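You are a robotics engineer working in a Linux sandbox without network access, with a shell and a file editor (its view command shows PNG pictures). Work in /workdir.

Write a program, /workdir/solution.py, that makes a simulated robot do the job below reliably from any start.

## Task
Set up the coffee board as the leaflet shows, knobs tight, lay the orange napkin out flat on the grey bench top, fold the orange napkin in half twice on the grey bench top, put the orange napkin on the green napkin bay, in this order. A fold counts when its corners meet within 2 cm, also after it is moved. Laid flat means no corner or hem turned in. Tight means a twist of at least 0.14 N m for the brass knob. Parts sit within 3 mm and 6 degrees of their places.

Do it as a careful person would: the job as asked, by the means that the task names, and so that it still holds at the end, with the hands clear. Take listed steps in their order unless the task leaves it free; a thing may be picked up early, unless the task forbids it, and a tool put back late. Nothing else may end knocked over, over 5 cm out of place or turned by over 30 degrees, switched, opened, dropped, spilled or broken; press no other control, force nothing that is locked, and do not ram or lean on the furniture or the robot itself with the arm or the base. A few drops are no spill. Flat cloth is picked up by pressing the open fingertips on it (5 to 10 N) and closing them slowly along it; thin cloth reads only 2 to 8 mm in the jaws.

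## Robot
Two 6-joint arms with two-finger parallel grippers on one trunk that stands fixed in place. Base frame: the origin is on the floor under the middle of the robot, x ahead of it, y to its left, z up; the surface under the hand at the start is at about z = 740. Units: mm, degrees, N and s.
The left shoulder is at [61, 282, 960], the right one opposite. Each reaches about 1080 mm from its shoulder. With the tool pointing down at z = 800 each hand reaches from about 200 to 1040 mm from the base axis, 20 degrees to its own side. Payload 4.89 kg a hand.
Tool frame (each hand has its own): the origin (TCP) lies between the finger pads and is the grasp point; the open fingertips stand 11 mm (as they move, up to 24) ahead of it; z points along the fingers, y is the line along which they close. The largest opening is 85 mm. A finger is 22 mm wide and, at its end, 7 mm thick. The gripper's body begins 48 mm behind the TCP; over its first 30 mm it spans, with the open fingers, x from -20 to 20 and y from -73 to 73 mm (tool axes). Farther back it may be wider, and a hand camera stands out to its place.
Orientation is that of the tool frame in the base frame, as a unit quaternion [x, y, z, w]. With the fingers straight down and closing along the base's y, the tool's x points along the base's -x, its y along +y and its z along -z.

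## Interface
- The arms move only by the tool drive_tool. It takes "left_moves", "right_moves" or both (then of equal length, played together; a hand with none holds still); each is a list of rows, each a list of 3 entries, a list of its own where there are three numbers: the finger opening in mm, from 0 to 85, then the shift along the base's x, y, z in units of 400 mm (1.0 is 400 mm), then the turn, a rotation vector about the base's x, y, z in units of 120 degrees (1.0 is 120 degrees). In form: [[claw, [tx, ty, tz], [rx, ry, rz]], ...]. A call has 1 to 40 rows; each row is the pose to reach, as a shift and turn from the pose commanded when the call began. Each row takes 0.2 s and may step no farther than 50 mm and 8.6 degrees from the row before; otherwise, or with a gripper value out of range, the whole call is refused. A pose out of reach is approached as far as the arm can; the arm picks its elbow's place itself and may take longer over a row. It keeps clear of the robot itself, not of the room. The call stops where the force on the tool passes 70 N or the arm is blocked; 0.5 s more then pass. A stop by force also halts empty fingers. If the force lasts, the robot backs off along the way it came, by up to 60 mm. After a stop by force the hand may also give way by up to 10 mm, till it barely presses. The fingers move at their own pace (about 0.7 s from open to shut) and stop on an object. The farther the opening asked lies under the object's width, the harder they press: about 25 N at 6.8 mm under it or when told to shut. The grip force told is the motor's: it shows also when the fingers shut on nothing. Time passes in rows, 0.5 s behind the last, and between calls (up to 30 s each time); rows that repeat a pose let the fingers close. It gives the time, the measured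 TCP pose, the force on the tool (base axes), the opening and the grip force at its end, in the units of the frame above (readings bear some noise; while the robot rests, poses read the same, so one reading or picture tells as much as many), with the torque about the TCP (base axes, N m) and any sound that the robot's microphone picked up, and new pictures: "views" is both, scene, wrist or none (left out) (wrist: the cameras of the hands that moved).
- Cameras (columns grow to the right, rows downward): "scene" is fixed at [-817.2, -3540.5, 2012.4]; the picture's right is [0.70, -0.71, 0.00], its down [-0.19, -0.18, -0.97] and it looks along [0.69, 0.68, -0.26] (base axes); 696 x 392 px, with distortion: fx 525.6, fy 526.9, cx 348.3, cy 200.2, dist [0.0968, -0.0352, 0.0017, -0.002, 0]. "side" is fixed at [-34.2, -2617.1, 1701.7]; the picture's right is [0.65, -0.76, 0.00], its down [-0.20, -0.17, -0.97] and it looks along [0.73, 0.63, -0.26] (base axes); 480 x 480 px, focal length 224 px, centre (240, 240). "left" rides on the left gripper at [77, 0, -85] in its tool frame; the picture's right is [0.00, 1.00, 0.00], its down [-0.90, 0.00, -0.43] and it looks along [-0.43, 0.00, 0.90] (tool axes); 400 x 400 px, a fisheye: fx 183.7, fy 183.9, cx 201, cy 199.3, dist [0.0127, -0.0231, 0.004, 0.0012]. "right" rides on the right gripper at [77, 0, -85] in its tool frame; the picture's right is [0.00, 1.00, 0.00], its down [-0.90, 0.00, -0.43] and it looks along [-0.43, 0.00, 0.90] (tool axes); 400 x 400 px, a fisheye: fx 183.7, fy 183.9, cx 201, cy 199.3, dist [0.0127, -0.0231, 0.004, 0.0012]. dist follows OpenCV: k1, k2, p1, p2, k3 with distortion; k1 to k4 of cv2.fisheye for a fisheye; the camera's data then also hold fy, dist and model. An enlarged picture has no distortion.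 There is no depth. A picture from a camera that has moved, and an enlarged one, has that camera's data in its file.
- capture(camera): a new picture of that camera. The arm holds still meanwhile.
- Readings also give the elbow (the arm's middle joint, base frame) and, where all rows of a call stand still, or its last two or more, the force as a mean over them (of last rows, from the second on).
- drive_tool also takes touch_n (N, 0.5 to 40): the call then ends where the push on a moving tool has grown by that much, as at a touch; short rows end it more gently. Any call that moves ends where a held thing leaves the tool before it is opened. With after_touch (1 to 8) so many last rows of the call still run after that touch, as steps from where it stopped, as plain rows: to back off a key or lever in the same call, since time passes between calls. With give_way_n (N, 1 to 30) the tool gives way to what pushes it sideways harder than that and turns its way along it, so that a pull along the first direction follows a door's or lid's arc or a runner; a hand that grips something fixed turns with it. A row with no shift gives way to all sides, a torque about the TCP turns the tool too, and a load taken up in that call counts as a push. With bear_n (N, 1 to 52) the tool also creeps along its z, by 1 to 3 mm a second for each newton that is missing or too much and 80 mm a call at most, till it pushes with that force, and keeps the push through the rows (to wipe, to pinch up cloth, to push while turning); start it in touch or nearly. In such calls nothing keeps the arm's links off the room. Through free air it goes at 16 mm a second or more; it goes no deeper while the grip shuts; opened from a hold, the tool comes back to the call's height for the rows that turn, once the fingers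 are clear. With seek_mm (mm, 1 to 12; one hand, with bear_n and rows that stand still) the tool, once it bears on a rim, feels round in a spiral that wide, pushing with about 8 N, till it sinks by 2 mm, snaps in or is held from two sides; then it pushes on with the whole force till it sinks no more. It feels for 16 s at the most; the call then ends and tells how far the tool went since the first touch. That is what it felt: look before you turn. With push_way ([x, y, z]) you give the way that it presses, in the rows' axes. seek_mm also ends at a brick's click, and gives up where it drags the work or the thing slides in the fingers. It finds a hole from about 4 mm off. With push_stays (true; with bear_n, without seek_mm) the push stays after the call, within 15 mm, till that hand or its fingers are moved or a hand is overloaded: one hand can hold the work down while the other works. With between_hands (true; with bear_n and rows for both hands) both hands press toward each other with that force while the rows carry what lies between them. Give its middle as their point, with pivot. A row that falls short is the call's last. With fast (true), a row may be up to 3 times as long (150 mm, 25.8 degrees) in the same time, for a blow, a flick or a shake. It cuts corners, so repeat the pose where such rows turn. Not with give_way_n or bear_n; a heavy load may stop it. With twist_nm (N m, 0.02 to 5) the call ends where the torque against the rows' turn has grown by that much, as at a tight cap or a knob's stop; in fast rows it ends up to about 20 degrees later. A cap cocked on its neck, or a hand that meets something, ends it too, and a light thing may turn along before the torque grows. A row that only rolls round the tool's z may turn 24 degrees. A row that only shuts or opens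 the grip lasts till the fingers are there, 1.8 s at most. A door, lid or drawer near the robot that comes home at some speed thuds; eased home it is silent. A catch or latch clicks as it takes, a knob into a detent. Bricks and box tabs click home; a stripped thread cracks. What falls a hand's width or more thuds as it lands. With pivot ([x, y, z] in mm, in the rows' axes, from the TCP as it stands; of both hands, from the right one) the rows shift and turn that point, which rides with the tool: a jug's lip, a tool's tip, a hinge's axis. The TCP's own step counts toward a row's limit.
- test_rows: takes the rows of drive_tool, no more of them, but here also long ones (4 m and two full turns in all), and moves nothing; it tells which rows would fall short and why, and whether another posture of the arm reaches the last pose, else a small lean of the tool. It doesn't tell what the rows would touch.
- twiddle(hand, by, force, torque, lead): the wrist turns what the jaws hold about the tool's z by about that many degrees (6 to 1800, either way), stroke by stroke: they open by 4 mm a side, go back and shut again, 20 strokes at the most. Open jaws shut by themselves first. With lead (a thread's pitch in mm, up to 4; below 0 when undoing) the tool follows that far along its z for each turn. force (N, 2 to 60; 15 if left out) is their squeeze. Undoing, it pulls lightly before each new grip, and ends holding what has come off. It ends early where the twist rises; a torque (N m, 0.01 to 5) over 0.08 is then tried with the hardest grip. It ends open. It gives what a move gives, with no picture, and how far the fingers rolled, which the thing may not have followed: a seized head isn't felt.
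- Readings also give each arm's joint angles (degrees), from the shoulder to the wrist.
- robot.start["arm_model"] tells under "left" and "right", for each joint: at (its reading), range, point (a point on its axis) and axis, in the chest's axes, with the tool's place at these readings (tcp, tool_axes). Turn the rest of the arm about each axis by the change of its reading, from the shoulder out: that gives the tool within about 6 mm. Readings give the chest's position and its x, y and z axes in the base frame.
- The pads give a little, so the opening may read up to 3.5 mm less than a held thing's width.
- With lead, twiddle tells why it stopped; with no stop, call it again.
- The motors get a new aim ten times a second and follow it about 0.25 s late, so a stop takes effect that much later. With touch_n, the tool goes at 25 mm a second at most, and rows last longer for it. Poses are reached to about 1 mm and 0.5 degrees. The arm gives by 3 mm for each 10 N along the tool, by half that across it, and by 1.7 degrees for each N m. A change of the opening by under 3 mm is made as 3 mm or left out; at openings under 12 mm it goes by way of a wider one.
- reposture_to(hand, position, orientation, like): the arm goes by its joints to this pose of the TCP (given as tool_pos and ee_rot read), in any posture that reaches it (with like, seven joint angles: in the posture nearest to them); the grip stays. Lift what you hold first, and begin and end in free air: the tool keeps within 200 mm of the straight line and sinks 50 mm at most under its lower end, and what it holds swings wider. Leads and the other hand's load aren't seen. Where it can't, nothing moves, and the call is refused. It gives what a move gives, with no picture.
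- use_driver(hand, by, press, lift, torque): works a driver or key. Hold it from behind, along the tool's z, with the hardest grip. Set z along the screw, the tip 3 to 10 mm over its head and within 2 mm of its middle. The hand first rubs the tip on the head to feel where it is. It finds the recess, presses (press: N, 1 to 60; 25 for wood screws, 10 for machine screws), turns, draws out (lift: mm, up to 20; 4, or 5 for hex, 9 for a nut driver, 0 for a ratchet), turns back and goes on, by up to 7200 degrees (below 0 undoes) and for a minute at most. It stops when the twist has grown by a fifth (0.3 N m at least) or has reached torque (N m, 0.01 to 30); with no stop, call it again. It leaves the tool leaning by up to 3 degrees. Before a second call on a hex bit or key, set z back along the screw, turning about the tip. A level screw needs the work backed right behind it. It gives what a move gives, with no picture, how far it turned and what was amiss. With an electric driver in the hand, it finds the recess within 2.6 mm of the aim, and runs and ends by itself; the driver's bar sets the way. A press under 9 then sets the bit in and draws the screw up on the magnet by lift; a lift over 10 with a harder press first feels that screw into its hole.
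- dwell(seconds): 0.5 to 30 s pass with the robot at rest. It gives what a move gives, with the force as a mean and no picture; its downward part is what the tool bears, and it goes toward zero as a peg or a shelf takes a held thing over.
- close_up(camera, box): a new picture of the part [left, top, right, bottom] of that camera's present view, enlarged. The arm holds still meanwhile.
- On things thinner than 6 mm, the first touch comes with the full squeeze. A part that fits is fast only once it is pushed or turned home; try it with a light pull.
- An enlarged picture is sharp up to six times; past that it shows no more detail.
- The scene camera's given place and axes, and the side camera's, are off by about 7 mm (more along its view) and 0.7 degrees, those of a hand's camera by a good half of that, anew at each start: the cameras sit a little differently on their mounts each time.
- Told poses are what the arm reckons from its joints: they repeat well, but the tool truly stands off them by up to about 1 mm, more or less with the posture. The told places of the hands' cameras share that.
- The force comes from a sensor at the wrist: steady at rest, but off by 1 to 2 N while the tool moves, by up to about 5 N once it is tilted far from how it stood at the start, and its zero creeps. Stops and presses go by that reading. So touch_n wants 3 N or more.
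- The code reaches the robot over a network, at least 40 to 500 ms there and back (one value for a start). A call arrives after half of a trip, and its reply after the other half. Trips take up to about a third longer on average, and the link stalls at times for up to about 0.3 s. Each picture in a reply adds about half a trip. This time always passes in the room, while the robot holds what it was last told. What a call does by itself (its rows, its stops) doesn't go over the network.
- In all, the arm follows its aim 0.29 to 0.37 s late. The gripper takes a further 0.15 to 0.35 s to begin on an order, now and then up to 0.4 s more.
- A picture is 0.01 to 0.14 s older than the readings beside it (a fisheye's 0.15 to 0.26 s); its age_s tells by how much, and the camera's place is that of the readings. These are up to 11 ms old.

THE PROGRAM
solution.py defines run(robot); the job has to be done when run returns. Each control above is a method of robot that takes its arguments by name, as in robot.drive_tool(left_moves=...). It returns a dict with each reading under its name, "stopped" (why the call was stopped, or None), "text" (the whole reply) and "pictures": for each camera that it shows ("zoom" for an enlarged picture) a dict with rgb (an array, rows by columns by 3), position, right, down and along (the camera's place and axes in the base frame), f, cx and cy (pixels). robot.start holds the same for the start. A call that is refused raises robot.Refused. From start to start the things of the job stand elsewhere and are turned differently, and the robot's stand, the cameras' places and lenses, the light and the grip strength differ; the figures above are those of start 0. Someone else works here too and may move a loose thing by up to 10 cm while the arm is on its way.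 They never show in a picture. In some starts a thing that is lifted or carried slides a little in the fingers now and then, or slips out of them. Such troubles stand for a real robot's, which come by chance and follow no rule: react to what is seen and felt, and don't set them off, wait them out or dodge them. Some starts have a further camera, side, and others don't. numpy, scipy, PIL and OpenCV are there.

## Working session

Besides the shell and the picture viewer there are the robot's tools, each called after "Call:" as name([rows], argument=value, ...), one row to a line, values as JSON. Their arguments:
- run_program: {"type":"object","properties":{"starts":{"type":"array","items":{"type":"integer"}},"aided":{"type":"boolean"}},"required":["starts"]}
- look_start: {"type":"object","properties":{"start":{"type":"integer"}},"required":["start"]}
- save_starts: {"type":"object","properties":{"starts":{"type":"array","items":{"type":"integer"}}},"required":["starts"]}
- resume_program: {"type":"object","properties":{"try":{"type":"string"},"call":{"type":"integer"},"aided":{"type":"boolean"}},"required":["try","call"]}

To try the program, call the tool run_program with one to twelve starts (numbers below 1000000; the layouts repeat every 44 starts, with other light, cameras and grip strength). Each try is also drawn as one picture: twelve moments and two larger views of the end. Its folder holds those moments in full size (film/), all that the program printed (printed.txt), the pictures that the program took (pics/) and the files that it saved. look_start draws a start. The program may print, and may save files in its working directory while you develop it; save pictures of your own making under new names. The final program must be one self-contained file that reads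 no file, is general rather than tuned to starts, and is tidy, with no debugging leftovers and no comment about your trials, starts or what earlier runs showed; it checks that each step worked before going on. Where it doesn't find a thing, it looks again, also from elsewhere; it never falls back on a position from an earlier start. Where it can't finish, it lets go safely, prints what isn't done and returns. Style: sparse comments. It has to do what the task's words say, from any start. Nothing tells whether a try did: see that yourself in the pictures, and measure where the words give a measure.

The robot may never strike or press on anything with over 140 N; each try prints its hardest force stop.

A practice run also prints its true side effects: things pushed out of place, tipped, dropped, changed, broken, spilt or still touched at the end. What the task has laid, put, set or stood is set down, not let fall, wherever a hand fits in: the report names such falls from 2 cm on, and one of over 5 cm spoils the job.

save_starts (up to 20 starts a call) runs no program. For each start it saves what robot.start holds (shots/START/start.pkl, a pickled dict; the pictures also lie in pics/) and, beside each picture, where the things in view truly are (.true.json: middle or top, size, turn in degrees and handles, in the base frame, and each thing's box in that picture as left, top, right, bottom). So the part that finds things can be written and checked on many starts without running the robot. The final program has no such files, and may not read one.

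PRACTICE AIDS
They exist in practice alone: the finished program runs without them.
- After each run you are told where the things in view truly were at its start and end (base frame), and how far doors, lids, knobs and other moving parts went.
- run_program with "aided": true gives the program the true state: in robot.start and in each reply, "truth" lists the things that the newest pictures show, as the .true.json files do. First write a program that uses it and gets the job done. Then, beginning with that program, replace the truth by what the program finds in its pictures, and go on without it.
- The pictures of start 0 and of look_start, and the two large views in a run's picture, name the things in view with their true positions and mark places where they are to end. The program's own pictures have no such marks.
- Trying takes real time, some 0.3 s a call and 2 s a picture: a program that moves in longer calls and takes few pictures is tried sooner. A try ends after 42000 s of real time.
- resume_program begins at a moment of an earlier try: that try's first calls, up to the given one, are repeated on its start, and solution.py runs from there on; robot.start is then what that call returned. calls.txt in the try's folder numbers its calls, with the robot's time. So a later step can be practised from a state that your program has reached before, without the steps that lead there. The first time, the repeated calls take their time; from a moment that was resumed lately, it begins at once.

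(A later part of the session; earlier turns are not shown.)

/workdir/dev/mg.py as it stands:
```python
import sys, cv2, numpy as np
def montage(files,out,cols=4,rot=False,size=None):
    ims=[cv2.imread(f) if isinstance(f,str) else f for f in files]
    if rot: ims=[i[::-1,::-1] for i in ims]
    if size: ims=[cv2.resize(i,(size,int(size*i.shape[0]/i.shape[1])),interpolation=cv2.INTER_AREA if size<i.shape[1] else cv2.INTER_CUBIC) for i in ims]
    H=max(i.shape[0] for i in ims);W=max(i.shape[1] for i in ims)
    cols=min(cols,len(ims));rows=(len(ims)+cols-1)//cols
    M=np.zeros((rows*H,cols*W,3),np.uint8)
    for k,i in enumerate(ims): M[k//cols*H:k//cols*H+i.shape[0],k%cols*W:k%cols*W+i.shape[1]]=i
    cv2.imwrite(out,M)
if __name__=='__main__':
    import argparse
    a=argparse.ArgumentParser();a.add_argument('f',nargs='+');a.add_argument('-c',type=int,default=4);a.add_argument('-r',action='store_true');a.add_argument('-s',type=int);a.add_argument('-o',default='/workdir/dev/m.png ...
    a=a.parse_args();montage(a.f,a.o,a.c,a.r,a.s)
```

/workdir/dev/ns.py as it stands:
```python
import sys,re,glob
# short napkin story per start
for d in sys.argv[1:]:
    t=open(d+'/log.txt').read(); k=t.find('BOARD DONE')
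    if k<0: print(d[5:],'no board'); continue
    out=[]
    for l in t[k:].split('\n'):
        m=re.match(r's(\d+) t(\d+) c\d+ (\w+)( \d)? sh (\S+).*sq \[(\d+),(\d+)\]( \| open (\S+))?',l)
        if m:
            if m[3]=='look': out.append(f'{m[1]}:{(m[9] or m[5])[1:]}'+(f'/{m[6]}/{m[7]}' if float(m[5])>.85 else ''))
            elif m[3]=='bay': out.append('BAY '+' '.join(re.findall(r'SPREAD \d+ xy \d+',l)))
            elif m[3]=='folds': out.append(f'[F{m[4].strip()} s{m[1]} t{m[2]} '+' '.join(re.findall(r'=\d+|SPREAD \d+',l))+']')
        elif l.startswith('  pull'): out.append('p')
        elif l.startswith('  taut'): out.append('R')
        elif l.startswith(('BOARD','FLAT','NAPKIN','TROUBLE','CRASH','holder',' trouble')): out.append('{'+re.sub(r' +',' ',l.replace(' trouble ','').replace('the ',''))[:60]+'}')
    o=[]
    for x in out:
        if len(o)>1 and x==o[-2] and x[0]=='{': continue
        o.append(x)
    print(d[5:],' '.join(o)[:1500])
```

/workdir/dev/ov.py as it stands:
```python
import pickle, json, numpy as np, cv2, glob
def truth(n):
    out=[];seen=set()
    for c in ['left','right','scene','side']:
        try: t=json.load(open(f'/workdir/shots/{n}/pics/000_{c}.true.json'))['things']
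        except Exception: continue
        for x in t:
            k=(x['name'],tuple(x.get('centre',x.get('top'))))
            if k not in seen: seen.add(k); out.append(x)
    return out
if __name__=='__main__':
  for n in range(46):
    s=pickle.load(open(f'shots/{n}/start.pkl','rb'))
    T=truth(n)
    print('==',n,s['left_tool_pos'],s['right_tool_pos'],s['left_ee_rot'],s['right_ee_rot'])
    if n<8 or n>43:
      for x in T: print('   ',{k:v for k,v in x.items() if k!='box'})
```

```bash
cd /workdir && cat dev/k5.py dev/k6.py dev/lib.py | head -130; cat src/f_moves.py
```

```text
exec(open('dev/ha.py').read().split("def gap(")[0])
L,R=b.hands
np.set_printoptions(precision=0,suppress=True,linewidth=200)
def edge_room(hand,pos,turn,front,ext=62,rad=39):
    pos=np.array(pos,float); rot=frame(*turn); j=hand.posture(pos,rot)[3]
    ahead=unit(at(j-hand.base,0)); across=np.cross(UP,ahead); a=np.linspace(0,2*np.pi,36)[:,None]
    P=np.concatenate([j+across*hand.side*e+rad*(np.cos(a)*ahead+np.sin(a)*UP) for e in (ext,0,-60,-127-45)])
    dx,dz=front-P[:,0],P[:,2]-740
    return np.where((dx<0)&(dz<0),np.maximum(dx,dz),np.hypot(np.maximum(dx,0),np.maximum(dz,0))).min()
if __name__=='__main__':
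  T=(-76,62,-90)
  for p,f in (((408.8,-124.6,747.1),425),((457.7,-138.9,738.5),475),((408.5,-111.6,740.3),425),((408.6,-113,737),425),((409,-28,735),425),((459,-48,735),475)):
    print(p,f,round(edge_room(L,p,T,f)))
  for f in (425,475,525):
    print('front',f)
    for yaw,t in ((76,62),(72,58),(68,62),(76,54),(70,55),(66,52)):
        row=[]
        for y in (0,-50,-100,-150,-200,-250):
            turn=(-yaw,t,-90); p=np.array([f-17,y,696.])-frame(-yaw,t).apply([36,0,tip(72)])
            row.append(round(edge_room(L,p,turn,f)))
        print(yaw,t,row)
exec(open('dev/ha.py').read().split("def gap(")[0]); exec(open('dev/states2.py').read()); exec(open('dev/naph.py').read())
L,R=b.hands; K={k.name:k for k in COUNTS}
for s in STATES:
    sc=Scene(b); sc.things=[Thing(K[n],Place(p,y)) for n,p,y in STATES[s]['things'] if n!='post holder']; sc.fronts=STATES[s]['fronts']; w=workplace(sc)
    print(s,sc.front,round(w[1]),[int(roomy(sc,{h:(w-[0,15,0]+h.side*170*way(90+a),a) for h in b.hands},16)) for a in range(45,-46,-15)],round(folding_line(sc)-w[1]))
import sys,glob,pickle,json,os
exec(''.join(open(f).read() for f in sorted(glob.glob('/workdir/src/*.py'))))
def trace(*a): pass
def keep(*a): pass
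def versus(*a): return ''
def log(*a): print(*a)
np.set_printoptions(precision=2,suppress=True,linewidth=200)
class FH:
    def __init__(s,name): s.name=name; s.white=None; s.mount=np.zeros(6); s.side=1 if name=='left' else -1
def views(d,pat='*'):
    H={n:FH(n) for n in('left','right')}; out=[]
    for f in sorted(glob.glob(f'{d}/v[0-9][0-9][0-9]_{pat}.pkl')):
        r=pickle.load(open(f,'rb')); h=H[r['hand']]; h.pos,h.rot,h.width=r['tool'][0],Rot.from_quat(r['tool'][1]),r['tool'][2]
        if 'mount' in r:
            h=FH(r['hand']); h.pos,h.rot,h.width=r['tool'][0],Rot.from_quat(r['tool'][1]),r['tool'][2]; h.mount=r['mount']; h.white=r['white']
        v=View(r['data'],h); v.call=r.get('call'); v.tag=r['tag']; v.file=f; v.extra=r.get('extra'); out.append(v)
    return out
def bgr(v,s=1):
    im=np.clip(v.rgb,0,255).astype(np.uint8)[:,:,::-1].copy()
    return cv2.resize(im,None,fx=s,fy=s,interpolation=cv2.INTER_CUBIC) if s!=1 else im
sys.path.insert(0,'/workdir/dev')
from mg import montage
def show(ims,cols=4,out='/workdir/dev/m.png',rot=False,size=None): montage(ims,out,cols,rot,size)
def draw(v,items,s=2,text=None):
    im=bgr(v,s)
    for model,place in items:
        pairs=place.world(outline(model,place,v)); 
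        if not len(pairs): continue
        px=v.project(pairs[:,0]); _,_,w,near=match(v,pairs,0.6)
        for p,ok in zip(px,(w>.3)&near):
            cv2.circle(im,tuple(np.round(((p+.5)*s-.5)*8).astype(int)),int(9+2*s),(0,255,0) if ok else (255,0,255),-1,cv2.LINE_AA,3)
    if text: cv2.putText(im,text,(3,18),0,.55,(255,255,255),3); cv2.putText(im,text,(3,18),0,.55,(0,0,0),1)
    return im
def measure(build,g0,items,slack,reaches=(1.5,1,.7,.5,.5),mount=False,gs=2.0):
    """joint fit of shape parameters; items: list of [place, views]"""
    keys=list(g0); g=np.array([g0[k] for k in keys],float); free=np.flatnonzero(slack)
    for reach in reaches:
        hands=list({id(v.hand):v.hand for _,vs in items for v in vs}.values()) if mount else []
        n=len(g)+len(items)*len(free)+6*len(hands)
        H=np.zeros((n,n)); b=np.zeros(n); rows=[]
        M=build(**dict(zip(keys,g))); Ms=[build(**dict(zip(keys,g+1e-3*np.eye(len(g))[k]))) for k in range(len(g))]
        for i,(pl,vs) in enumerate(items):
            for v in vs:
                v.mounted(v.hand.mount); e=outline(M,pl,v); q,a,w,_=match(v,pl.world(e),reach)
                f=lambda pl,e:((v.project(pl.world(e[:,0]))-q)*a).sum(1)
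                r=f(pl,e); J=np.zeros((len(r),n))
                for k,m in enumerate(Ms):
                    e2=outline(m,pl,v)
                    if len(e2)==len(e): J[:,k]=(f(pl,e2)-r)/1e-3
                for j,k in enumerate(free):
                    d=np.eye(6)[k]*.01; J[:,len(g)+i*len(free)+j]=(f(Place(pl.pos+d[:3],Rot.from_rotvec(d[3:],degrees=True)*pl.rot),e)-r)/.01
                if mount:
                    o=len(g)+len(items)*len(free)+6*[id(h) for h in hands].index(id(v.hand))
                    for k in range(6): v.mounted(v.hand.mount+np.eye(6)[k]*.01); J[:,o+k]=(f(pl,e)-r)/.01
                    v.mounted(v.hand.mount)
                rows.append((J,r,w,np.full(len(r),max(.5,.3*reach*v.focal[0]/norm(pl.pos-v.eye)))))
        J,r,w,wd=[np.concatenate(x) for x in zip(*rows)]; st=np.zeros(n)
        pri=np.r_[np.full(len(g),gs),np.tile(np.array(slack)[free],len(items)),np.tile([3,3,3,.5,.5,.5],len(hands))]**-2.0
        for _ in range(6):
            W=w/(1+((r+J@st)/wd)**2)/(4*wd**2); st=-np.linalg.solve(J.T@(J*W[:,None])+np.diag(pri),J.T@(W*r))
        g+=st[:len(g)]
        for i,it in enumerate(items):
            d=np.zeros(6); d[free]=st[len(g)+i*len(free):len(g)+(i+1)*len(free)]; it[0]=Place(it[0].pos+d[:3],Rot.from_rotvec(d[3:],degrees=True)*it[0].rot)
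        for j,h in enumerate(hands): o=len(g)+len(items)*len(free)+6*j; h.mount=h.mount+st[o:o+6]
    for _,vs in items:
        for v in vs: v.mounted(v.hand.mount)
    return dict(zip(keys,np.round(g,2).tolist()))
from ov import truth
def startviews(n):
    s=pickle.load(open(f'/workdir/shots/{n}/start.pkl','rb')); out=[]
    for k in('left','right'):
        h=FH(k); h.pos,h.rot,h.width=np.array(s[k+'_tool_pos']),Rot.from_quat(s[k+'_ee_rot']),85.
        out.append(View(s['pictures'][k],h))
    return out

KINDS={k.name.replace(' ','_'):k for k in COUNTS}
def checks(d,pat='*',sel=None,cols=6,size=320):
    ims=[]
    for v in views(d,pat):
        k=KINDS.get(v.tag.replace('held_',''))
        if k is None or v.extra is None: continue
        pl=Place(v.extra[0],Rot.from_quat(v.extra[1])); s,c=support(k.edges,pl,v),colouring(k,pl,v)
        if sel and not sel(v,s,c): continue
        ims.append(draw(v,[(k.edges,pl)],1,f'{os.path.basename(v.file)[1:4]} {v.tag} {s:.2f} {c:.2f}'))
    return ims
# ---------------------------------------------------------------- moving about

def within_reach(hand, pos, turn):
    pos = np.array(pos, float)
    for _ in range(80):
        if hand.posture(pos, frame(*turn))[0] > 4:
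            break
        pos += 5 * unit(at(hand.base - pos, 0)) * (1 if norm((pos - hand.base)[:2]) > 600 else -1)
    return pos


def guarded(reply):
    if reply["stopped"]:
        raise Trouble(f"a move was stopped: {reply['stopped']}")


def way_to(scene, hand, goal, turn, opening=None, load=None):
    """Stops that lead up, across and down to the goal, no higher than the things on the way demand."""
    start, goal = hand.pos, np.asarray(goal, float)
    turn = hand.unwound(start, hand.turn, goal, (list(turn) + [0.0, 0.0])[:3])
    level = 0.0
    for s in np.linspace(0, 1, int(max(norm((goal - start)[:2]) / 15, np.abs(turn - hand.turn).max() / 10)) + 2):
        pos, lean = at(start + (goal - start) * s, 900), hand.turn + (turn - hand.turn) * s
        points = body(hand, pos, lean, max(hand.width, opening or 0))
        if load is not None:
            points = np.r_[points, load.kind.hull(Place(pos, frame(*lean)) * load.held)]
        level = max(level, 900 + scene.headroom(points, [load]))
    high = [at(start, max(level, start[2])), at(goal, max(level, goal[2]))]
    return [(within_reach(hand, high[0], hand.turn),), (within_reach(hand, high[1], turn), turn, opening), (goal,), (None,), (None,)]


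def travel(scene, hand, goal, turn, opening=None, load=None):
    guarded(hand.go(*way_to(scene, hand, goal, turn, opening, load)))


def park(scene, hand):
    """Takes a hand out of the other's way."""
    spot = np.array([430.0, 90 + hand.side * 560, 1010.0])
    if norm(hand.pos - spot) > 30:
        travel(scene, hand, spot, (0, 0), 85)


def look_over(scene, hand, spot, yaw=0.0, z=1080.0):
    """Holds the camera high over a spot, or as near to that as the arm reaches."""
    park(scene, hand.other)
    turn = (yaw, np.interp(spot[0], (600, 700), (0, 10)))
    travel(scene, hand, within_reach(hand, at(spot, z) + 60 * way(yaw), turn), turn, 85)


def calibrate(scene, hand):
    """Finds how the camera really sits on the hand, from several views of the board."""
    board = scene.one(BOARD)
    park(scene, hand.other)
    middle, views = board.place.world([93, 0, 16]), []
    for yaw, offset in ((0, (-40, 60, 290)), (75, (10, 70, 190)), (150, (-70, 30, 240)), (-75, (-30, -110, 230)),
                        (0, (20, -90, 180)), (-150, (-90, -10, 210))):
        pos = within_reach(hand, middle + offset, (yaw, 0))
        if hand.reaches(pos, (yaw, 0), 0):
            travel(scene, hand, pos, (yaw, 0), 85)
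            views.append(close_up(hand, ring(middle, 125)))
            keep('cal', views[-1])  #dev
    place = fit(BOARD.edges, board.place, views, [8, 8, 0, 0, 0, 2], (9, 7, 5, 4, 3, 2, 1.2, 0.8, 0.5), mount=True)
    log('calibrated', hand.name, hand.mount, place.pos, place.yaw, np.array([support(BOARD.edges, place, v) for v in views]))  #dev
    if np.median([support(BOARD.edges, place, view) for view in views]) < 0.7:
        hand.mount = np.zeros(6)
        return False
    board.place = place
    return True


def find_all(scene, kinds=COUNTS, near=None):
    """Looks from one place after another until none of these kinds is missing."""
    left, right = scene.bot.hands
    spots = [(left, (700, 300), 0), (right, (780, -120), 0), (left, (600, 560), 20), (right, (620, -150), -20),
             (left, (620, 80), -20), (right, (850, 0), 50), (right, (850, -300), -50), (left, (800, 620), 40),
             (left, (520, 300), 0), (left, (560, 720), 0), (right, (520, -50), 0)]
    if near is not None:
        spots = [(left if near[1] > 60 else right, near, yaw) for yaw in (0, 60)] + spots
    for hand, spot, yaw in spots:
        if not set(kinds) & set(scene.missing()):
            break
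        look_over(scene, hand, spot, yaw)
        scene.scan(hand, kinds)
    log('missing', [k.name for k in scene.missing() if k in kinds])  #dev


def survey(scene):
    scene.bot.together(*[[(at(hand.pos, max(hand.pos[2], 1060)), None, 85)] for hand in scene.bot.hands])
    find_all(scene, [BOARD, LEAFLET])
    for hand, spots in zip(scene.bot.hands, ([(580, 200), (580, 500)], [(580, -60), (800, -120)])):
        if not any(calibrate(scene, hand) for _ in range(2)):
            raise Trouble(f"the {hand.name} camera could not be checked against the board")
        for spot in spots:
            look_over(scene, hand, spot)
            scene.scan(hand, [kind for kind in COUNTS if hand.side < 0 or kind not in (HOLDER, POST, KNOB)])
    find_all(scene)
```

```bash
cd /workdir && python3 dev/ns.py runs/058_start{3,7,9,15,16,17,20}; for s in 2 3 7 9 13 15 16 17 18 19 20; do echo -n "$s: "; grep -c "leant" runs/058_start$s/trace.txt;  grep "leant" runs/058_start$s/trace.txt | head -2 | cut -c1-260; done
```

```text
058_start3 {BOARD DONE 900.6 c353} {holder at [ 817.92 -343.62 740. ] 105.17 for [ 818.17 -343.5} 1:.3 R 3:.48 R 5:.96/249/106 p 6:.98/261/105 {FLAT 1013.5} [F0 s7 t1016 ] [F1 s10 t1093 =8 =6] [F2 s13 t1172 SPREAD 10] BAY SPREAD 18 xy 17 {NAPKIN DONE 1249.5} {holder at [ 686.73 -142.97 740. ] 104.68 for [ 686.64 -142.8}
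058_start7 {BOARD DONE 889.7 c344} 1:.31 R 3:.43 R 5:.76 R 7:.84/195/127 p 8:.81 9:.85/205/122 10:.85/201/125 p 11:.82 12:.88/204/110 p 13:.94/215/124 14:.95/215/131 p 15:.85/214/125 16:.9/216/122 p 17:.95/221/131 18:.95/223/132 p 19:.86/216/123 R 21:.96/264/99 {FLAT 1310.9} [F0 s22 t1313 ] [F1 s25 t1387 =3 =4] [F2 s28 t1461 SPREAD 4] BAY SPREAD 7 xy 6 {NAPKIN DONE 1541.8}
058_start9 {BOARD DONE 909.7 c354} {holder at [ 862.58 -327.6 740. ] 81.52 for [ 863.25 -328. 74} 1:.31 3:.33 R 5:.81 R 7:.85/217/114 p 8:.78 9:.83 p 10:.79 11:.94/250/126 p 12:.97/259/111 13:.98/260/108 p 14:.97/262/111 15:.98/263/111 p 16:.97/262/105 {FLAT 1214.5} [F0 s17 t1216 ] [F1 s20 t1290 =9 =5] [F2 s23 t1366 SPREAD 10] BAY SPREAD 10 xy 8 {NAPKIN DONE 1440.7} {holder at [ 789.57 -127.52 740. ] 81.56 for [ 789.21 -127.59}
058_start15 {BOARD DONE 831.7 c322} 1:.28 R 3:.44 R 5:.79 R 7:.92/215/125 p 8:.84 9:.89/217/106 10:.91/214/119 p 11:.95/225/125 12:.95/223/116 p 13:.86/216/118 14:.94/243/106 p 15:.97/250/100 16:.98/251/147 p 17:.94/250/143 18:.96/251/148 p 19:.98/252/148 R 21:.94/233/126 p 22:.93/249/156 R 24:.92/238/149 p 25:.92/244/147 26:.95/250/151 R 28:.94/250/146 p 29:.92/248/144 30:.96/252/147 p 31:.94/249/147 32:.96/258/128 p 33:.97/258/115 34:.99/264/109 {FLAT 1445.1} [F0 s35 t1447 ] [F1 s38 t1518 =10 =3] [F2 s41 t1591 SPREAD 9] BAY SPREAD 17 xy 11 {NAPKIN DONE 1669.8}
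058_start16 {BOARD DONE 866.1 c336} {holder at [ 816.48 -336.63 740. ] 77.48 for [ 816.31 -336.8 } 1:.3 R 3:.34 R 5:.43 R 7:.73 R 9:.86/234/123 10:.86/236/131 p 11:.8 12:.91/252/100 p 13:.99/263/102 {FLAT 1113.6} [F0 s14 t1116 ] [F1 s17 t1190 =6 =7] [F2 s20 t1264 SPREAD 10] BAY SPREAD 14 xy 10 {NAPKIN DONE 1339.3} {holder at [ 785.78 -137.12 740. ] 77.59 for [ 785.88 -137.26}
058_start17 {BOARD DONE 1048.3 c346} {holder at [ 814.55 -309.68 740. ] 100.54 for [ 814.7 -310.11} 1:.27 R 3:.65 R {napkin slipped out of fingers} 5:.24 7:.25 9:.26 11:.26 13:.26 15:.26 17:.26 R 19:.4 R 21:.74 R 23:.92/225/106 p 24:.96/257/106 25:.97/259/106 p 26:.98/265/103 {FLAT 1496.8} [F0 s27 t1500 ] [F1 s30 t1587 =3 =1] [F2 s33 t1674 SPREAD 6] BAY SPREAD 10 xy 9 {NAPKIN DONE 1761.1} {holder at [ 642. -110.4 740. ] 100.2 for [ 642.53 -110.62 74}
058_start20 {BOARD DONE 863.2 c320} {holder at [ 860.48 -256.04 740. ] 83.59 for [ 861.09 -255.64} 1:.31 R 3:.45 R 5:.7 R 7:.86/209/154 R 9:.87/211/120 p 10:.89/219/127 11:.91/246/126 p 12:.91/246/130 13:.98/255/123 p 14:.94/253/120 15:.98/258/111 p 16:.97/261/107 p 17:.97/262/105 {FLAT 1181.4} [F0 s18 t1183 ] [F1 s23 t1296 =5 =6] [F2 s26 t1374 SPREAD 20] BAY SPREAD 19 xy 7 {NAPKIN DONE 1450.8} {holder at [844.06 -55.54 740. ] 83.99 for [844.03 -54.99 740}
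2: 4
494 t=1455.6 rt=2428 drive_tool {} left [461.8, -257.0, 737.8] w=80.0 F=[2.8, 3.6, -1.0] right [460.3, -317.4, 736.0] w=78.8 F=[1.0, -4.5, -1.5]  ['the left forearm leant on something, up to 52 N', 'head pan, tilt: [3.3, 44.5]', 'hardest press of base, trunk o
495 t=1460.6 rt=2441 drive_tool {} left [452.5, -231.4, 755.6] w=2.3 F=[1.6, -4.9, 2.3] right [453.7, -346.9, 755.7] w=2.9 F=[1.9, 3.0, 2.1]  ['the left forearm leant on something, up to 38 N', 'head pan, tilt: [3.3, 44.5]', 'hardest press of base, trunk or ar
3: 0
7: 0
9: 0
13: 1
834 t=2049.2 rt=3698 drive_tool {} left [405.7, -205.3, 746.3] w=77.3 F=[-0.4, 0.6, -1.2] right [410.5, -333.9, 735.5] w=78.0 F=[-2.4, 2.1, -0.7] STOP:stopped in row 11 (left hand): the arm was blocked; the commanded pose is now the measured one ['the left for
15: 0
16: 0
17: 0
18: 34
442 t=1124.2 rt=1972 drive_tool {} left [410.7, -210.5, 736.7] w=77.1 F=[0.6, -0.9, 0.0] right [410.7, -304.8, 735.8] w=77.9 F=[0.5, -1.3, -0.3] STOP:stopped in row 12 (left hand): the arm was blocked (forearm on something outside); the commanded pose is now t
443 t=1125.8 rt=1973 drive_tool {} left [411.0, -210.5, 737.0] w=77.1 F=[0.7, -0.5, 0.5]  ['the left forearm leant on something, up to 28 N', 'stops so far: 1']
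19: 22
508 t=1396.8 rt=2746 drive_tool {} left [406.0, -209.5, 747.7] w=78.4 F=[-1.9, -2.0, 1.7] right [410.5, -487.5, 736.4] w=77.3 F=[-2.1, 0.1, -0.8] STOP:stopped in row 10 (left hand): the arm was blocked; the commanded pose is now the measured one ['the left for
531 t=1468.3 rt=2819 drive_tool {} left [410.3, -216.5, 736.7] w=78.4 F=[-1.9, -2.0, 1.7] right [410.7, -480.8, 736.8] w=77.3 F=[-2.2, 0.0, -1.7] STOP:stopped in row 10 (left hand): the arm was blocked (forearm on something outside); the commanded pose is now 
20: 0
```

```bash
cd /workdir && cat dev/ha.py dev/lay.py dev/mkstates.py; python3 dev/mkstates.py; python3 dev/k6.py; cat src/e_scene.py | head -120
```

```text
import sys; sys.path.insert(0,'dev')
import pickle,glob,numpy as np
src=''.join(open(f).read() for f in sorted(glob.glob('src/*.py')))+open('dev/devhead.py').read()
exec(src)
class Rb: start=pickle.load(open('shots/11/start.pkl','rb'))
b=Bot(Rb)
def gap(c,F,W,t,op=38,z=0):
    P={h:(fingertips(at(c,0)+h.side*W/2*way(F+90),z,t,F+h.side*90),(F+h.side*90,t)) for h in b.hands}
    return hands_apart(P,op),min(h.posture(P[h][0],frame(*P[h][1]))[0] for h in b.hands),max(abs(h.posture(P[h][0],frame(*P[h][1]))[1]) for h in b.hands)
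if __name__=='__main__':
  for c in ((580,0),(680,-130),(450,-60)):
    print(c)
    for W,t in ((245,0),(112,0),(112,-8),(112,-15)):
        print(W,t,[(F,)+tuple(int(x) for x in gap(c,F,W,t)) for F in (-90,-60,-45,-30,0,30,45,60,90)])
import sys; sys.path.insert(0,'/workdir/dev')
from ov import truth
import numpy as np, cv2, collections
sizes=collections.defaultdict(set); rng=collections.defaultdict(list)
tiles=[]
for n in range(44):
    T=truth(n); im=np.full((200,330,3),255,np.uint8)
    def px(p): return (int(165-(p[1]-100)*0.22),int(190-(p[0]-400)*0.22))
    bd=[t for t in T if t['name']=='coffee board'][0]
    for t in T:
        c=t.get('centre',t.get('top'))
        if 'size' in t:
            sizes[t['name']].add(tuple(t['size'])+(c[2],t.get('tilt',0)))
            a=np.radians(t['yaw']); ex=np.array([np.cos(a),np.sin(a)]); ey=np.array([-ex[1],ex[0]])
            P=[np.array(c[:2])+ex*t['size'][0]/2*i+ey*t['size'][1]/2*j for i,j in((1,1),(1,-1),(-1,-1),(-1,1))]
            cv2.polylines(im,[np.array([px(p) for p in P])],True,(0,0,0) if 'post' not in t['name'] else (255,0,0),1)
            rng[t['name']].append([c[0],c[1],t['yaw'],np.hypot(c[0]-60,c[1]-420),np.hypot(c[0]-60,c[1]+420)])
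        else:
            cv2.polylines(im,[np.array([px(p) for p in t['corners']])],True,(0,120,255),2)
            oc=np.array(t['own_corners']); rng['nap'].append([c[0],c[1],t['lies_open'],np.linalg.norm(oc-np.roll(oc,1,0),axis=1).max(),t['top_z']])
    for s in(1,-1): cv2.circle(im,px((60,420*s)),int(910*.22),(0,180,0),1)
    cv2.putText(im,str(n),(2,14),0,.5,(0,0,255))
    tiles.append(im)
np.set_printoptions(suppress=True,precision=2)
for k,v in sizes.items(): print(k,v)
for k,v in rng.items(): print(k,len(v),np.min(v,0),np.max(v,0))
from mg import montage
montage(tiles,'/workdir/dev/m.png',6)
import glob,re
out={}
for f in sorted(glob.glob('/workdir/runs/0[5-9][0-9]_start*/log.txt')):
    m=re.search(r'^STATE (.*)$',open(f).read(),re.M)
    if m: out[f.split('/')[-2]]=eval(m[1])
open('/workdir/dev/states2.py','w').write('STATES='+repr(out)+'\n')
055_start1 421.0 -58 [1, 1, 1, 1, 1, 1, 1] -130
055_start10 471.5 4 [1, 1, 1, 1, 1, 1, 1] -140
055_start12 471.0 -184 [1, 1, 1, 1, 1, 1, 1] -100
055_start14 421.0 -63 [1, 1, 1, 1, 1, 1, 1] -110
055_start15 470.0 24 [1, 1, 1, 1, 1, 1, 1] -110
055_start21 421.0 42 [1, 1, 1, 1, 1, 1, 1] -150
055_start3 421.0 -41 [1, 1, 1, 1, 1, 1, 1] -140
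055_start8 421.0 -159 [1, 1, 1, 1, 1, 1, 1] -120
055_start9 471.0 -9 [1, 1, 1, 1, 1, 1, 1] -130
058_start13 421.0 -169 [1, 1, 1, 1, 1, 1, 1] -100
058_start15 471.0 24 [1, 1, 1, 1, 1, 1, 1] -110
058_start16 421.0 -45 [1, 1, 1, 1, 1, 1, 1] -110
058_start17 421.0 -21 [1, 1, 1, 1, 1, 1, 1] -130
058_start18 421.0 -118 [1, 1, 1, 1, 1, 1, 1] -140
058_start19 421.0 -152 [1, 1, 1, 1, 1, 1, 1] -200
058_start2 471.0 -146 [1, 1, 1, 1, 1, 1, 1] -140
058_start20 471.0 1 [1, 1, 1, 1, 1, 1, 1] -140
058_start3 421.0 -42 [1, 1, 1, 1, 1, 1, 1] -140
058_start7 421.0 60 [1, 1, 1, 1, 1, 1, 1] -120
058_start9 471.0 -10 [1, 1, 1, 1, 1, 1, 1] -130
# ---------------------------------------------------------------- what stands where

class Thing:
    """A thing in its place; seat is its place on the board once it is fitted, held its place in the hand."""

    def __init__(self, kind, place):
        self.kind, self.place, self.seat, self.held, self.gripped = kind, place, None, None, None

    def gaps(self, points):
        """Level and upright distances of points from each of the thing's solids."""
        local, solids = self.place.local(points)[..., None, :], self.kind.solids
        beyond = np.abs(local[..., :2] - solids[:, :2]) - solids[:, 2:4]
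        return norm(np.maximum(beyond, 0)) + np.minimum(beyond.max(-1), 0) - solids[:, 4], local[..., 2] - solids[:, 5]

    def silhouette(self, view):
        return cv2.convexHull(np.clip(view.project(self.place.world(self.kind.shell)), -4000, 4000).astype(np.int32))


def body(hand, pos, turn, opening):
    """Points on the underside of the hand and wrist."""
    half, end = opening / 2, tip(opening)
    finger = np.array([(11, half, end), (11, half + 7, end), (11, half + 13, end - 6), (13, half + 14, end - 38),
                       (15, half + 33, end - 47), (15, half + 32, end - 62), (14, 61 + half / 4.5, end - 85)])
    points = [finger * [x, y, 1] for x in (1, 0, -1) for y in (1, -1)]
    points += [dots((-20, 20), (-20, 0, 20), -48), dots((-56, -40, 66, 82), (-15, 0, 15), -84),
               dots((96,), (-14, 14), -105), ring(-102 * UP, 38), ring(-190 * UP, 45, 8)]
    rot = frame(*turn)
    joint, wrist = hand.posture(pos, rot)[3], pos - rot.apply(hand.length * UP)
    shell = np.r_[ring(-35 * UP, 55, 6), [-68 * UP]]
    return np.concatenate([rot.apply(np.concatenate(points)) + pos, joint + shell, (joint + wrist) / 2 + shell])


def doubt(kind, shift=2.0, turn=3.0, rise=0.0, lean=0.0):
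    return [shift, shift, rise, lean, lean, turn if kind.period else 0]


def borne_out(kind, place, view, expected):
    """Whether the picture shows the thing there; colours fade in the hand's shadow, so edges do for a known one."""
    edges, colours = support(kind.edges, place, view), colouring(kind, place, view)
    log('   check', kind.name, place.pos, round(place.yaw, 1), edges, colours)  #dev
    keep(kind.name.replace(' ', '_'), view, (place.pos, place.rot.as_quat()))  #dev
    if kind is LEAFLET:
        return edges > 0.4 and edges + colours > 0.95
    if kind is POST:
        return edges > 0.66
    return edges > 0.61 and (expected or colours > 0.3) or kind is KNOB and min(edges, colours) > 0.44


def by_handle(view, pos):
    """The mug's likely places: turned to where its handle shows redder than what lies to either side."""
    yaws = np.arange(0, 360, 2.0)
    loop = np.array([(r, z) for r in (35, 38, 41) for z in (50.5, 16.5)] + [(44, 48), (44, 19)] + [(45.7, z) for z in range(24, 45, 5)])
    points = pos + loop[:, 1:] * UP + way(yaws - 90)[:, None] * loop[:, :1]
    colours = view.sample(view.project(points)) / view.hand.white
    red = (colours[..., 0] - colours[..., 1]) / (colours[..., 0] + colours[..., 1] + 0.1)
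    climb = (view.eye - points) * ((60 - loop[:, 1]) / (view.eye[2] - points[..., 2]))[..., None]
    seen = view.shows(points) & np.all([norm((points + s * climb - pos)[..., :2]) > 30 for s in np.linspace(0, 1, 6)], 0)
    sides = [np.roll(red, by, 0) for by in (-7, 7)]
    contrast = (np.clip(red - (np.maximum(*sides) + np.mean(sides, 0)) / 2, -0.1, 0.3) * seen).sum(1) / np.maximum(seen.sum(1), 6)
    log('   handle', yaws[contrast.argmax()], contrast.max(), np.sort(contrast[np.abs(wrap(yaws - yaws[contrast.argmax()])) > 15])[-1])  #dev
    return [Place(pos, yaws[contrast.argmax()] + by) for by in (0, -4, 4) if contrast.max() > 0.06]


def pinpoint(hand, kind, guess, reach, expected=False, view=None):
    """The exact place of a thing that should stand near the guess, or None."""
    turns = range(0, 360, 45) if kind is MUG else (0,)
    view = view or close_up(hand, [kind.hull(guess * Place(np.zeros(3), turn), reach / 2 + 3) for turn in turns])
    extent = norm(kind.points[:, :2]).max()
    pitch = max(1.0, extent / 70)
    corners = view.lift(view.project(kind.hull(guess, reach + 14)), BENCH)
    corners = np.clip(corners, guess.pos - 500, guess.pos + 500)
    chart = Chart(view, Grid(corners.min(0), corners.max(0), pitch))
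    spread = np.degrees(min(reach / extent, 0.75))
    yaws = guess.yaw + np.linspace(-spread, spread, 9) if kind.period else [guess.yaw]
    _, place = chart.search(kind, Grid.around(guess.pos, reach, pitch), guess.pos[2], yaws, 1)[0]
    slack, reaches = doubt(kind, lean=1.0 * (kind is POST)), np.array([2, 1.2, 0.7, 0.5]) * pitch

    def best(starts):
        return max((fit(kind.edges, start, [view], slack, reaches) for start in starts),
                   key=lambda place: support(kind.edges, place, view), default=None)

    place = best([place, Place(guess.pos, guess.yaw)])
    if kind is MUG:
        place = best(by_handle(view, place.pos))
    return place if place and borne_out(kind, place, view, expected) else None


class Scene:
    AREA = Grid((400, -480), (1120, 880), 3.0)

    def __init__(self, bot):
        self.bot, self.things, self.cloth, self.fronts = bot, [], np.zeros((0, 3)), []
        self.napkin, self.hems = None, 0.0  # the napkin's middle, and the way that its loose corners point

    @property
    def front(self):
        if not self.fronts:
            raise Trouble("the bench's front edge was not found")
        return np.median(self.fronts)

    def all(self, kind):
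        return [thing for thing in self.things if thing.kind is kind]

    def one(self, kind):
        if not self.all(kind):
            raise Trouble(f"the {kind.name} was not found")
        return self.all(kind)[0]

    def move_board(self, place):
        self.one(BOARD).place = place
        for thing in self.things:
            if thing.seat is not None:
                thing.place = place * thing.seat

    def missing(self):
        return [kind for kind, count in COUNTS.items() if len(self.all(kind)) < count]

    def room(self, spots, skip=()):
        """Level distance of bench spots from the nearest thing, the napkin and the front edge."""
        gaps = [thing.gaps(spots)[0].min(-1) for thing in self.things if thing not in skip]
```

```bash
cd /workdir && cat src/g_board.py
```

```text
# ---------------------------------------------------------------- handling rigid parts

def clearing(kind):
    """The opening with which the fingers pass the thing."""
    return min(85.0, kind.width + 14)


def holds(hand, kind):
    return hand.claw < kind.width and abs(hand.width - kind.width + 1.0) < 3.5


def tool(hand):
    return Place(hand.pos, hand.rot)


def grip_point(kind, place, turn):
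    inset = min(15.0, (kind.height - kind.depth) / 2)
    pos = place.world((kind.depth + inset) * UP) - frame(*turn).apply((tip(kind.width) - inset) * UP)
    lean = np.radians(abs(turn[1]))
    return at(pos, max(pos[2], BENCH + 1.5 + tip(kind.width) * np.cos(lean) + 11 * np.sin(lean)))


def grips(scene, hand, thing, place, tilts=(0,), spare=12):
    """The ways in which the hand can hold the thing at this place, as (cost, side, turn)."""
    kind, ways = thing.kind, []
    for side, flip, tilt in itertools.product(kind.sides or range(0, 180, 15), (0, 180), tilts):
        turn = (wrap(place.yaw + side + flip), tilt)
        pos = grip_point(kind, place, turn)
        if hand.reaches(pos, turn, spare) and hand.reaches(pos + 70 * UP, turn, 1):
            cost = scene.crowding(body(hand, pos, turn, clearing(kind)), [thing])
            if cost < np.inf:
                ways.append((cost + abs(tilt) / 150 + (turn[0] / 600) ** 2, side + flip, turn))
    return ways


def pairing(kind, takes, puts):
    """The cheapest way to take and put with one grip, as (cost, turn to take, turn to put)."""
    pairs = [(take[0] + put[0], take[2], put[2]) for take in takes for put in puts
             if take[2][1] == put[2][1] and (not kind.period or abs(wrap(take[1] - put[1], kind.period)) < 1)]
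    return min(pairs, default=(np.inf,))


def free_spots(scene, thing, hand, yaw):
    """Bare spots of the bench where the hand could stand the thing, the near and roomy first."""
    spots = Grid((scene.front + 50, -300), (900, 760), 20).points(BENCH).reshape(-1, 3)
    room = scene.room_for(thing, spots, yaw)
    order = np.argsort(norm(spots - thing.place.pos) / 25 - np.minimum(room, 50))
    return [spots[k] for k in order if room[k] > 6 and hand.reaches(spots[k] + 100 * UP, (0, 0), 30)]


def route(scene, thing, goal):
    """The grips, hand and place for the next leg; a thing beyond one hand's reach goes by a free spot on the bench."""
    kind, hands, tilts = thing.kind, scene.bot.hands, (0, 15, -15, 30, -30, 42, -42)
    puts = {hand: grips(scene, hand, thing, goal, spare=25) for hand in hands}
    options = [(*pairing(kind, grips(scene, hand, thing, thing.place), puts[hand]), hand, goal) for hand in hands]
    for hand in hands if min(option[0] for option in options) > 1.6 else ():
        takes = grips(scene, hand, thing, thing.place, tilts)
        leaning, tried = {take[2][1] for take in sorted(takes)[:8]}, []
        if takes and kind is not KNOB:
            cost, *turns = pairing(kind, takes, grips(scene, hand, thing, goal, tilts[1:5], 25))
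            options.append((cost + 1.0, *turns, hand, goal))
        for spot in free_spots(scene, thing, hand, goal.yaw) if takes else ():
            rest = Place(spot, goal.yaw)
            if len(tried) < 5 and all(norm(spot - other) > 35 for other in tried):
                onward = min(pairing(kind, grips(scene, last, thing, rest, spare=25), puts[last])[0] for last in hands)
                if onward < np.inf:
                    cost, *turns = pairing(kind, takes, grips(scene, hand, thing, rest, leaning))
                    options.append((cost + onward + (2.5 if kind is POST else 0.6), *turns, hand, rest))
                    tried.append(spot)
    best = min(options, key=lambda option: option[0])
    if best[0] == np.inf:
        raise Lost(f"neither hand can get at the {kind.name}")
    return best[1:]


def lower(hand, goal, turn, step=5.0, touch=5.0):
    """Down to the goal, ending early at a touch; tells how much of the way is left."""
    reply = hand.go((goal, turn), step=step, touch_n=touch)
    if "left the tool" in (reply["stopped"] or ""):
        raise Trouble("the held thing slipped out")
    return hand.pos[2] - goal[2]


def refind(scene, thing):
    """Searches for a thing that is no longer where it was."""
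    log('refind', thing.kind.name)  #dev
    scene.things.remove(thing)
    known = list(scene.things)
    find_all(scene, [thing.kind], thing.place.pos)
    found = [other for other in scene.all(thing.kind) if other not in known]
    scene.things = known + [thing]
    if not found:
        raise Lost(f"the {thing.kind.name} is not to be found upright on the bench")
    thing.place = found[0].place


def take(scene, hand, thing, turn):
    """Looks at the thing from just above, grips and lifts it; False where it has to be planned anew."""
    kind = thing.kind
    pos, rise = grip_point(kind, thing.place, turn), kind.height - kind.depth + 32
    travel(scene, hand, pos + rise * UP, turn, 85)
    place = pinpoint(hand, kind, thing.place, 8, True)
    if place is None:
        refind(scene, thing)
        return False
    log(' seen', kind.name, place.pos, 'moved', place.pos - thing.place.pos, versus(scene.bot, kind.name, place))  #dev
    turned = wrap(place.yaw - thing.place.yaw) if kind.period else 0.0
    moved, thing.place = norm(place.pos - thing.place.pos), place
    if moved > 4 or abs(turned) > 8:
        return False
    turn = (turn[0] + turned, turn[1])
    pos = grip_point(kind, place, turn)
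    guarded(hand.go((pos + (rise - 22) * UP, turn, clearing(kind)), (None,), (None,)))
    if lower(hand, pos, turn) < 2.5:
        hand.grip(max(kind.width - 8, 0))
    log(' gripped', kind.name, hand.width, hand.pos - pos, hand.force, scene.bot.now[hand.name + '_grasp_force'])  #dev
    if not holds(hand, kind):
        withdraw(hand, kind)
        return False
    thing.held = tool(hand).inverse() * place
    thing.held.pos[1] = 0
    thing.gripped = thing.held
    guarded(hand.go((hand.pos + 28 * UP,), step=10))
    return True


def withdraw(hand, kind):
    hand.grip(clearing(kind))
    guarded(hand.go((hand.pos + (kind.height - kind.depth + 32) * UP,), (None, None, 85), (None,), (None,), step=20))


def check_hold(hand, thing):
    """Measures how the thing sits in the fingers now, for it may have slid down in them."""
    kind, first, last = thing.kind, tool(hand) * thing.gripped, tool(hand) * thing.held
    if not holds(hand, kind):
        raise Trouble(f"the {kind.name} slipped out")
    view = close_up(hand, np.r_[kind.hull(last, 6), kind.hull(last) - 12 * UP, kind.hull(last) + 4 * UP])
    starts = [Place(first.pos - by * UP, first.rot) for by in range(-9 * (kind is POST), 19, 3)] + [last]
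    places = [fit(kind.edges, start, [view], [0.7, 0.5, 1.2, 1, 1.2, 3 * (kind is MUG)], (2, 1.2, 0.7, 0.5), tool(hand))
              for start in starts]
    thing.place = max(places, key=lambda place: support(kind.edges, place, view) - norm(place.pos - last.pos) / 200)
    keep('held_' + kind.name.replace(' ', '_'), view, (thing.place.pos, thing.place.rot.as_quat()))  #dev
    log(' held', kind.name, hand.width, 'change', thing.place.pos - first.pos, (thing.place.rot * first.rot.inv()).as_rotvec(degrees=True), support(kind.edges, thing.place, view), versus(hand.bot, kind.name, thing.place))  #dev
    thing.held = tool(hand).inverse() * thing.place


def aim(thing, goal, yaw):
    """The tool pose, near this yaw, that brings the held thing level onto the goal."""
    axis = thing.held.rot.apply(UP)
    tilt = np.degrees(np.arctan2(-axis[0], -axis[2]))
    if thing.kind.period:
        yaw += wrap(goal.yaw - Place(np.zeros(3), frame(yaw, tilt) * thing.held.rot).yaw, thing.kind.period)
    return goal.pos - frame(yaw, tilt).apply(thing.held.pos), (yaw, tilt)


def hover(scene, hand, thing, goal, yaw, height):
    pos, turn = aim(thing, goal, yaw)
    travel(scene, hand, pos + height * UP, turn, load=thing)
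    check_hold(hand, thing)


def descend(hand, thing, goal, entry):
    """Lets the held thing down until it bears; tells how far above the goal it then stands."""
    pos, turn = aim(thing, goal, hand.turn[0])
    level = max(hand.pos[2] + 3, pos[2] + entry + 3)
    guarded(hand.go((at(hand.pos, level),), (at(pos, level), turn), (None,)))
    if level < pos[2] + entry + 6 or lower(hand, pos + (entry + 4) * UP, turn) < 2:
        for _ in range(3):
            if entry and norm((hand.pos - pos)[:2]) > 0.25:
                hand.shift(at(pos - hand.pos, 0), 2)
        lower(hand, pos - 5 * UP, turn, 0.8 if entry in range(1, 20) else 1.5, 3.5)
    if hand.pos[2] - pos[2] > entry + 2:
        check_hold(hand, thing)
    thing.place = tool(hand) * thing.held
    log(' down', thing.kind.name, thing.place.pos - goal.pos, hand.force, versus(hand.bot, thing.kind.name, thing.place))  #dev
    return thing.place.pos[2] - goal.pos[2]


def hemmed_in(hand):
    """Whether the held thing meets a wall on either side, as it does in its socket."""
    across, forces = hand.rot.apply([0, 1, 0]), []
    hand.shift(3 * UP, 2)
    for by in (2, -4, 2):
        hand.shift(by * across, 3)
        hand.shift([0, 0, 0], 2)
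        forces.append(hand.force @ across)
    hand.shift(-2 * UP, 2)
    log(' hemmed', np.array(forces))  #dev
    return abs(forces[1] - forces[0]) > 2


def set_down(scene, hand, thing, rest, yaw):
    """Stands the held thing on a bare spot of the bench."""
    for _ in range(4):
        hover(scene, hand, thing, rest, yaw, 40)
        scene.note_cloth(picture(hand))
        if scene.room_for(thing, rest.pos, rest.yaw) > 0:
            if descend(hand, thing, rest, 0) < 3:
                thing.place = Place(at(thing.place.pos, BENCH), thing.place.yaw)
                return withdraw(hand, thing.kind)
            scene.cloth = np.r_[scene.cloth, [rest.pos]]
        rest, yaw = next_spot(scene, hand, thing), hand.turn[0]
    raise Lost(f"there is no bare spot for the {thing.kind.name}")


def next_spot(scene, hand, thing):
    for spot in free_spots(scene, thing, hand, thing.place.yaw):
        rest = Place(spot, thing.place.yaw)
        pos, turn = aim(thing, rest, hand.turn[0])
        if hand.reaches(pos, turn) and scene.crowding(body(hand, pos, turn, clearing(thing.kind)), [thing]) < 1:
            return rest
    raise Lost(f"there is no bare spot for the {thing.kind.name}")


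def check_board(scene, hand):
    """Where the board lies as seen from the hand's present pose."""
    board = scene.one(BOARD)
    view = close_up(hand, board.place.world(dots((-15, 200), (-105, 105), 16)))
    place = fit(BOARD.edges, board.place, [view], doubt(BOARD, 2, 1, 1, 0.2), (5, 3, 2, 1.2, 0.8, 0.5))
    keep('board', view, (place.pos, place.rot.as_quat()))  #dev
    log(' board', place.pos - board.place.pos, place.yaw - board.place.yaw, place.lean, support(BOARD.edges, place, view))  #dev
    if support(BOARD.edges, place, view) < 0.35:
        return None
    place = Place(at(place.pos, BENCH), place.yaw)
    if norm(place.pos - board.place.pos) > 1.5:
        scene.move_board(place)
    return place


def offset_of(hand, edges, place):
    """How far a part that is to take another stands off its place on the board."""
    points = place.world(np.concatenate([edge(place.local(hand.pos)) for edge in edges])[:, 0])
    view = close_up(hand, points[:, None] + ring(np.zeros(3), 12, 4))
    starts = [Place(place.pos + shift, place.rot) for shift in (np.zeros(3), *ring(np.zeros(3), 1.8, 6))]
    found = max((fit(edges, start, [view], [1.5, 1.5, 0, 0, 0, 0], (1.5, 1, 0.7, 0.5)) for start in starts),
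                key=lambda found: support(edges, found, view) - norm(found.pos - place.pos) / 40)
    keep('guide', view, (found.pos, found.rot.as_quat()))  #dev
    log(' guide', found.pos - place.pos, support(edges, found, view))  #dev
    return (found.pos - place.pos) * (support(edges, found, view) > 0.5)


def insert(scene, hand, thing, seat, yaw, entry, guide):
    """Carries the held thing over its seat and feels for the way in; tells whether it went home."""
    kind = thing.kind
    pecks = sorted(dots(range(-3, 4), range(-2, 3), 0), key=lambda peck: np.hypot(peck[0], 1.6 * peck[1]))
    for attempt in range(4):
        hover(scene, hand, thing, scene.one(BOARD).place * seat, yaw, entry + 32)
        board, yaw = check_board(scene, hand), hand.turn[0]
        if board is None:
            return False
        goal = board * seat
        if guide is not None:
            goal.pos += offset_of(hand, STUD if guide.kind is POST else guide.kind.edges, board * guide.seat)
        for peck in [pecks[max(attempt - 1, 0)]] if kind is KNOB else pecks[:11 + 8 * attempt]:
            nudge = spin(yaw).apply(peck) * (0.8 if kind is POST else 1.3)
            left = descend(hand, thing, Place(goal.pos + nudge, goal.rot), entry)
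            if left < np.clip(entry / 2 - 1.5, 2, 10) and (kind is not POST or hemmed_in(hand)):
                log(' in', kind.name, attempt, peck)  #dev
                return True
            if not entry / 2 < left < entry + 3:
                break
        if kind is KNOB:
            # It may have caught the thread, and would then pull the post out.
            guarded(hand.go((None, (yaw + 60, hand.turn[1]))))
    return False


def screw_down(hand):
    """Turns a knob that sits on its stud until it is tight."""
    for _ in range(7):
        reply = hand.bot.call("twiddle", hand=hand.name, by=1800, force=20, torque=0.2, lead=1.0)
        hand.claw, hand.turn[0] = hand.width, heading(hand.rot.apply([-1, 0, 0]))
        log(' twiddle', reply['stopped'], reply.get('fingers rolled'), hand.pos, reply.get('sound'))  #dev
        said = reply["stopped"] or ""
        twist = re.search(r"about (\d+\.\d+) N m", said)
        if "torque asked for" in said or twist and float(twist[1]) > 0.165:
            return
        if "nothing" in said:
            raise Trouble("the knob came off its stud")
    print("Not confirmed: one knob did not reach the full twist.")


def sits_right(scene, hand, thing, goal):
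    """Looks at a part that has been let go, if need be from two more sides."""
    kind = thing.kind
    thing.place = goal
    for swing in (0, 70, -140):
        if swing:
            turn = (hand.turn[0] + swing, 0)
            travel(scene, hand, within_reach(hand, goal.pos + (kind.height + 70) * UP, turn), turn, 85)
        place = pinpoint(hand, kind, goal, 5, True)
        if place is not None:
            log(' after', kind.name, place.pos - goal.pos, wrap(place.yaw - goal.yaw, kind.period or 1), versus(scene.bot, kind.name, goal))  #dev
            thing.place = place
            if norm(place.pos - goal.pos) < 2.6 and abs(wrap(place.yaw - goal.yaw, kind.period or 1)) < 5:
                return True
    return False


def install(scene, thing, seat, entry, guide=None, final=None):
    """Brings one part to its seat on the board; entry is how deep it goes in, guide the part that takes it."""
    kind = thing.kind
    for _ in range(10):
        goal = scene.one(BOARD).place * seat
        taking, putting, hand, rest = route(scene, thing, goal)
        log('route', kind.name, hand.name, np.array(taking), np.array(putting), 'relay' if rest is not goal else '', rest.pos)  #dev
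        try:
            park(scene, hand.other)
            if not take(scene, hand, thing, taking):
                continue
            if rest is not goal:
                set_down(scene, hand, thing, rest, putting[0])
            elif not insert(scene, hand, thing, seat, putting[0], entry, guide):
                set_down(scene, hand, thing, next_spot(scene, hand, thing), hand.turn[0])
                recheck_board(scene, hand)
            else:
                if kind is KNOB:
                    screw_down(hand)
                withdraw(hand, kind)
                board = check_board(scene, hand) or scene.one(BOARD).place
                if sits_right(scene, hand, thing, board * (final or seat)) or kind is KNOB:
                    thing.seat = final or seat
                    return
        except Trouble as trouble:
            log(' trouble', trouble, hand.width, hand.pos, [x for x in true(scene.bot, {v: k for k, v in _NM.items()}[kind.name])])  #dev
            make_safe(scene, hand, thing)
    raise Lost(f"the {kind.name} could not be put in its place")


def make_safe(scene, hand, thing):
    """After a mishap: stands down what the hand still holds, and gets the hand clear."""
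    hand.turn[0] = heading(hand.rot.apply([0, 1, 0])) - 90
    if thing.held is not None and holds(hand, thing.kind):
        thing.place = tool(hand) * thing.held
        set_down(scene, hand, thing, next_spot(scene, hand, thing), hand.turn[0])
    else:
        if hand.claw < thing.kind.width:
            thing.place = Place(at(hand.pos, thing.place.pos[2]), thing.place.yaw)
        withdraw(hand, thing.kind)


def recheck_board(scene, hand):
    """Finds the board anew, and moves its parts along with it."""
    board = scene.one(BOARD)
    look_over(scene, hand, board.place.pos - [60, 0, 0])
    chart = Chart(picture(hand), Grid.around(board.place.pos, 380, 2.0))
    _, guess = chart.search(BOARD, Grid.around(board.place.pos, 120, 3.0), yaws=board.place.yaw + np.arange(-12, 13, 3.0))[0]
    scene.move_board(pinpoint(hand, BOARD, guess, 10, True) or board.place)


def set_up_board(scene):
    """The leaflet's steps: posts, mug, bridge, knobs, dripper, filter, the three pots, the lid."""
    def seat(xy, z):
        return Place(at(xy, z))

    posts = sorted(scene.all(POST), key=lambda post: -post.place.pos[1])
    for post, socket in zip(posts, SOCKETS):
        install(scene, post, seat(socket, 8), 19)
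    install(scene, scene.one(MUG), seat(WELLS["mug"], 8), 8)
    install(scene, scene.one(BRIDGE), seat(WELLS["mug"], 118), 20)
    for knob, post, socket in zip(scene.all(KNOB), posts, SOCKETS):
        install(scene, knob, seat(socket, 134.4), 4, post, seat(socket, 128))
    install(scene, scene.one(DRIPPER), seat(WELLS["mug"], 116.5), 12, scene.one(BRIDGE))
    install(scene, scene.one(FILTER), seat(WELLS["mug"], 136), 42)
    for kind in (SUGAR, MILK, GLASS):
        install(scene, scene.one(kind), seat(WELLS[kind.name], 8), 8)
    install(scene, scene.one(LID), seat(WELLS["sugar pot"], 41.7), 7, scene.one(SUGAR))
```

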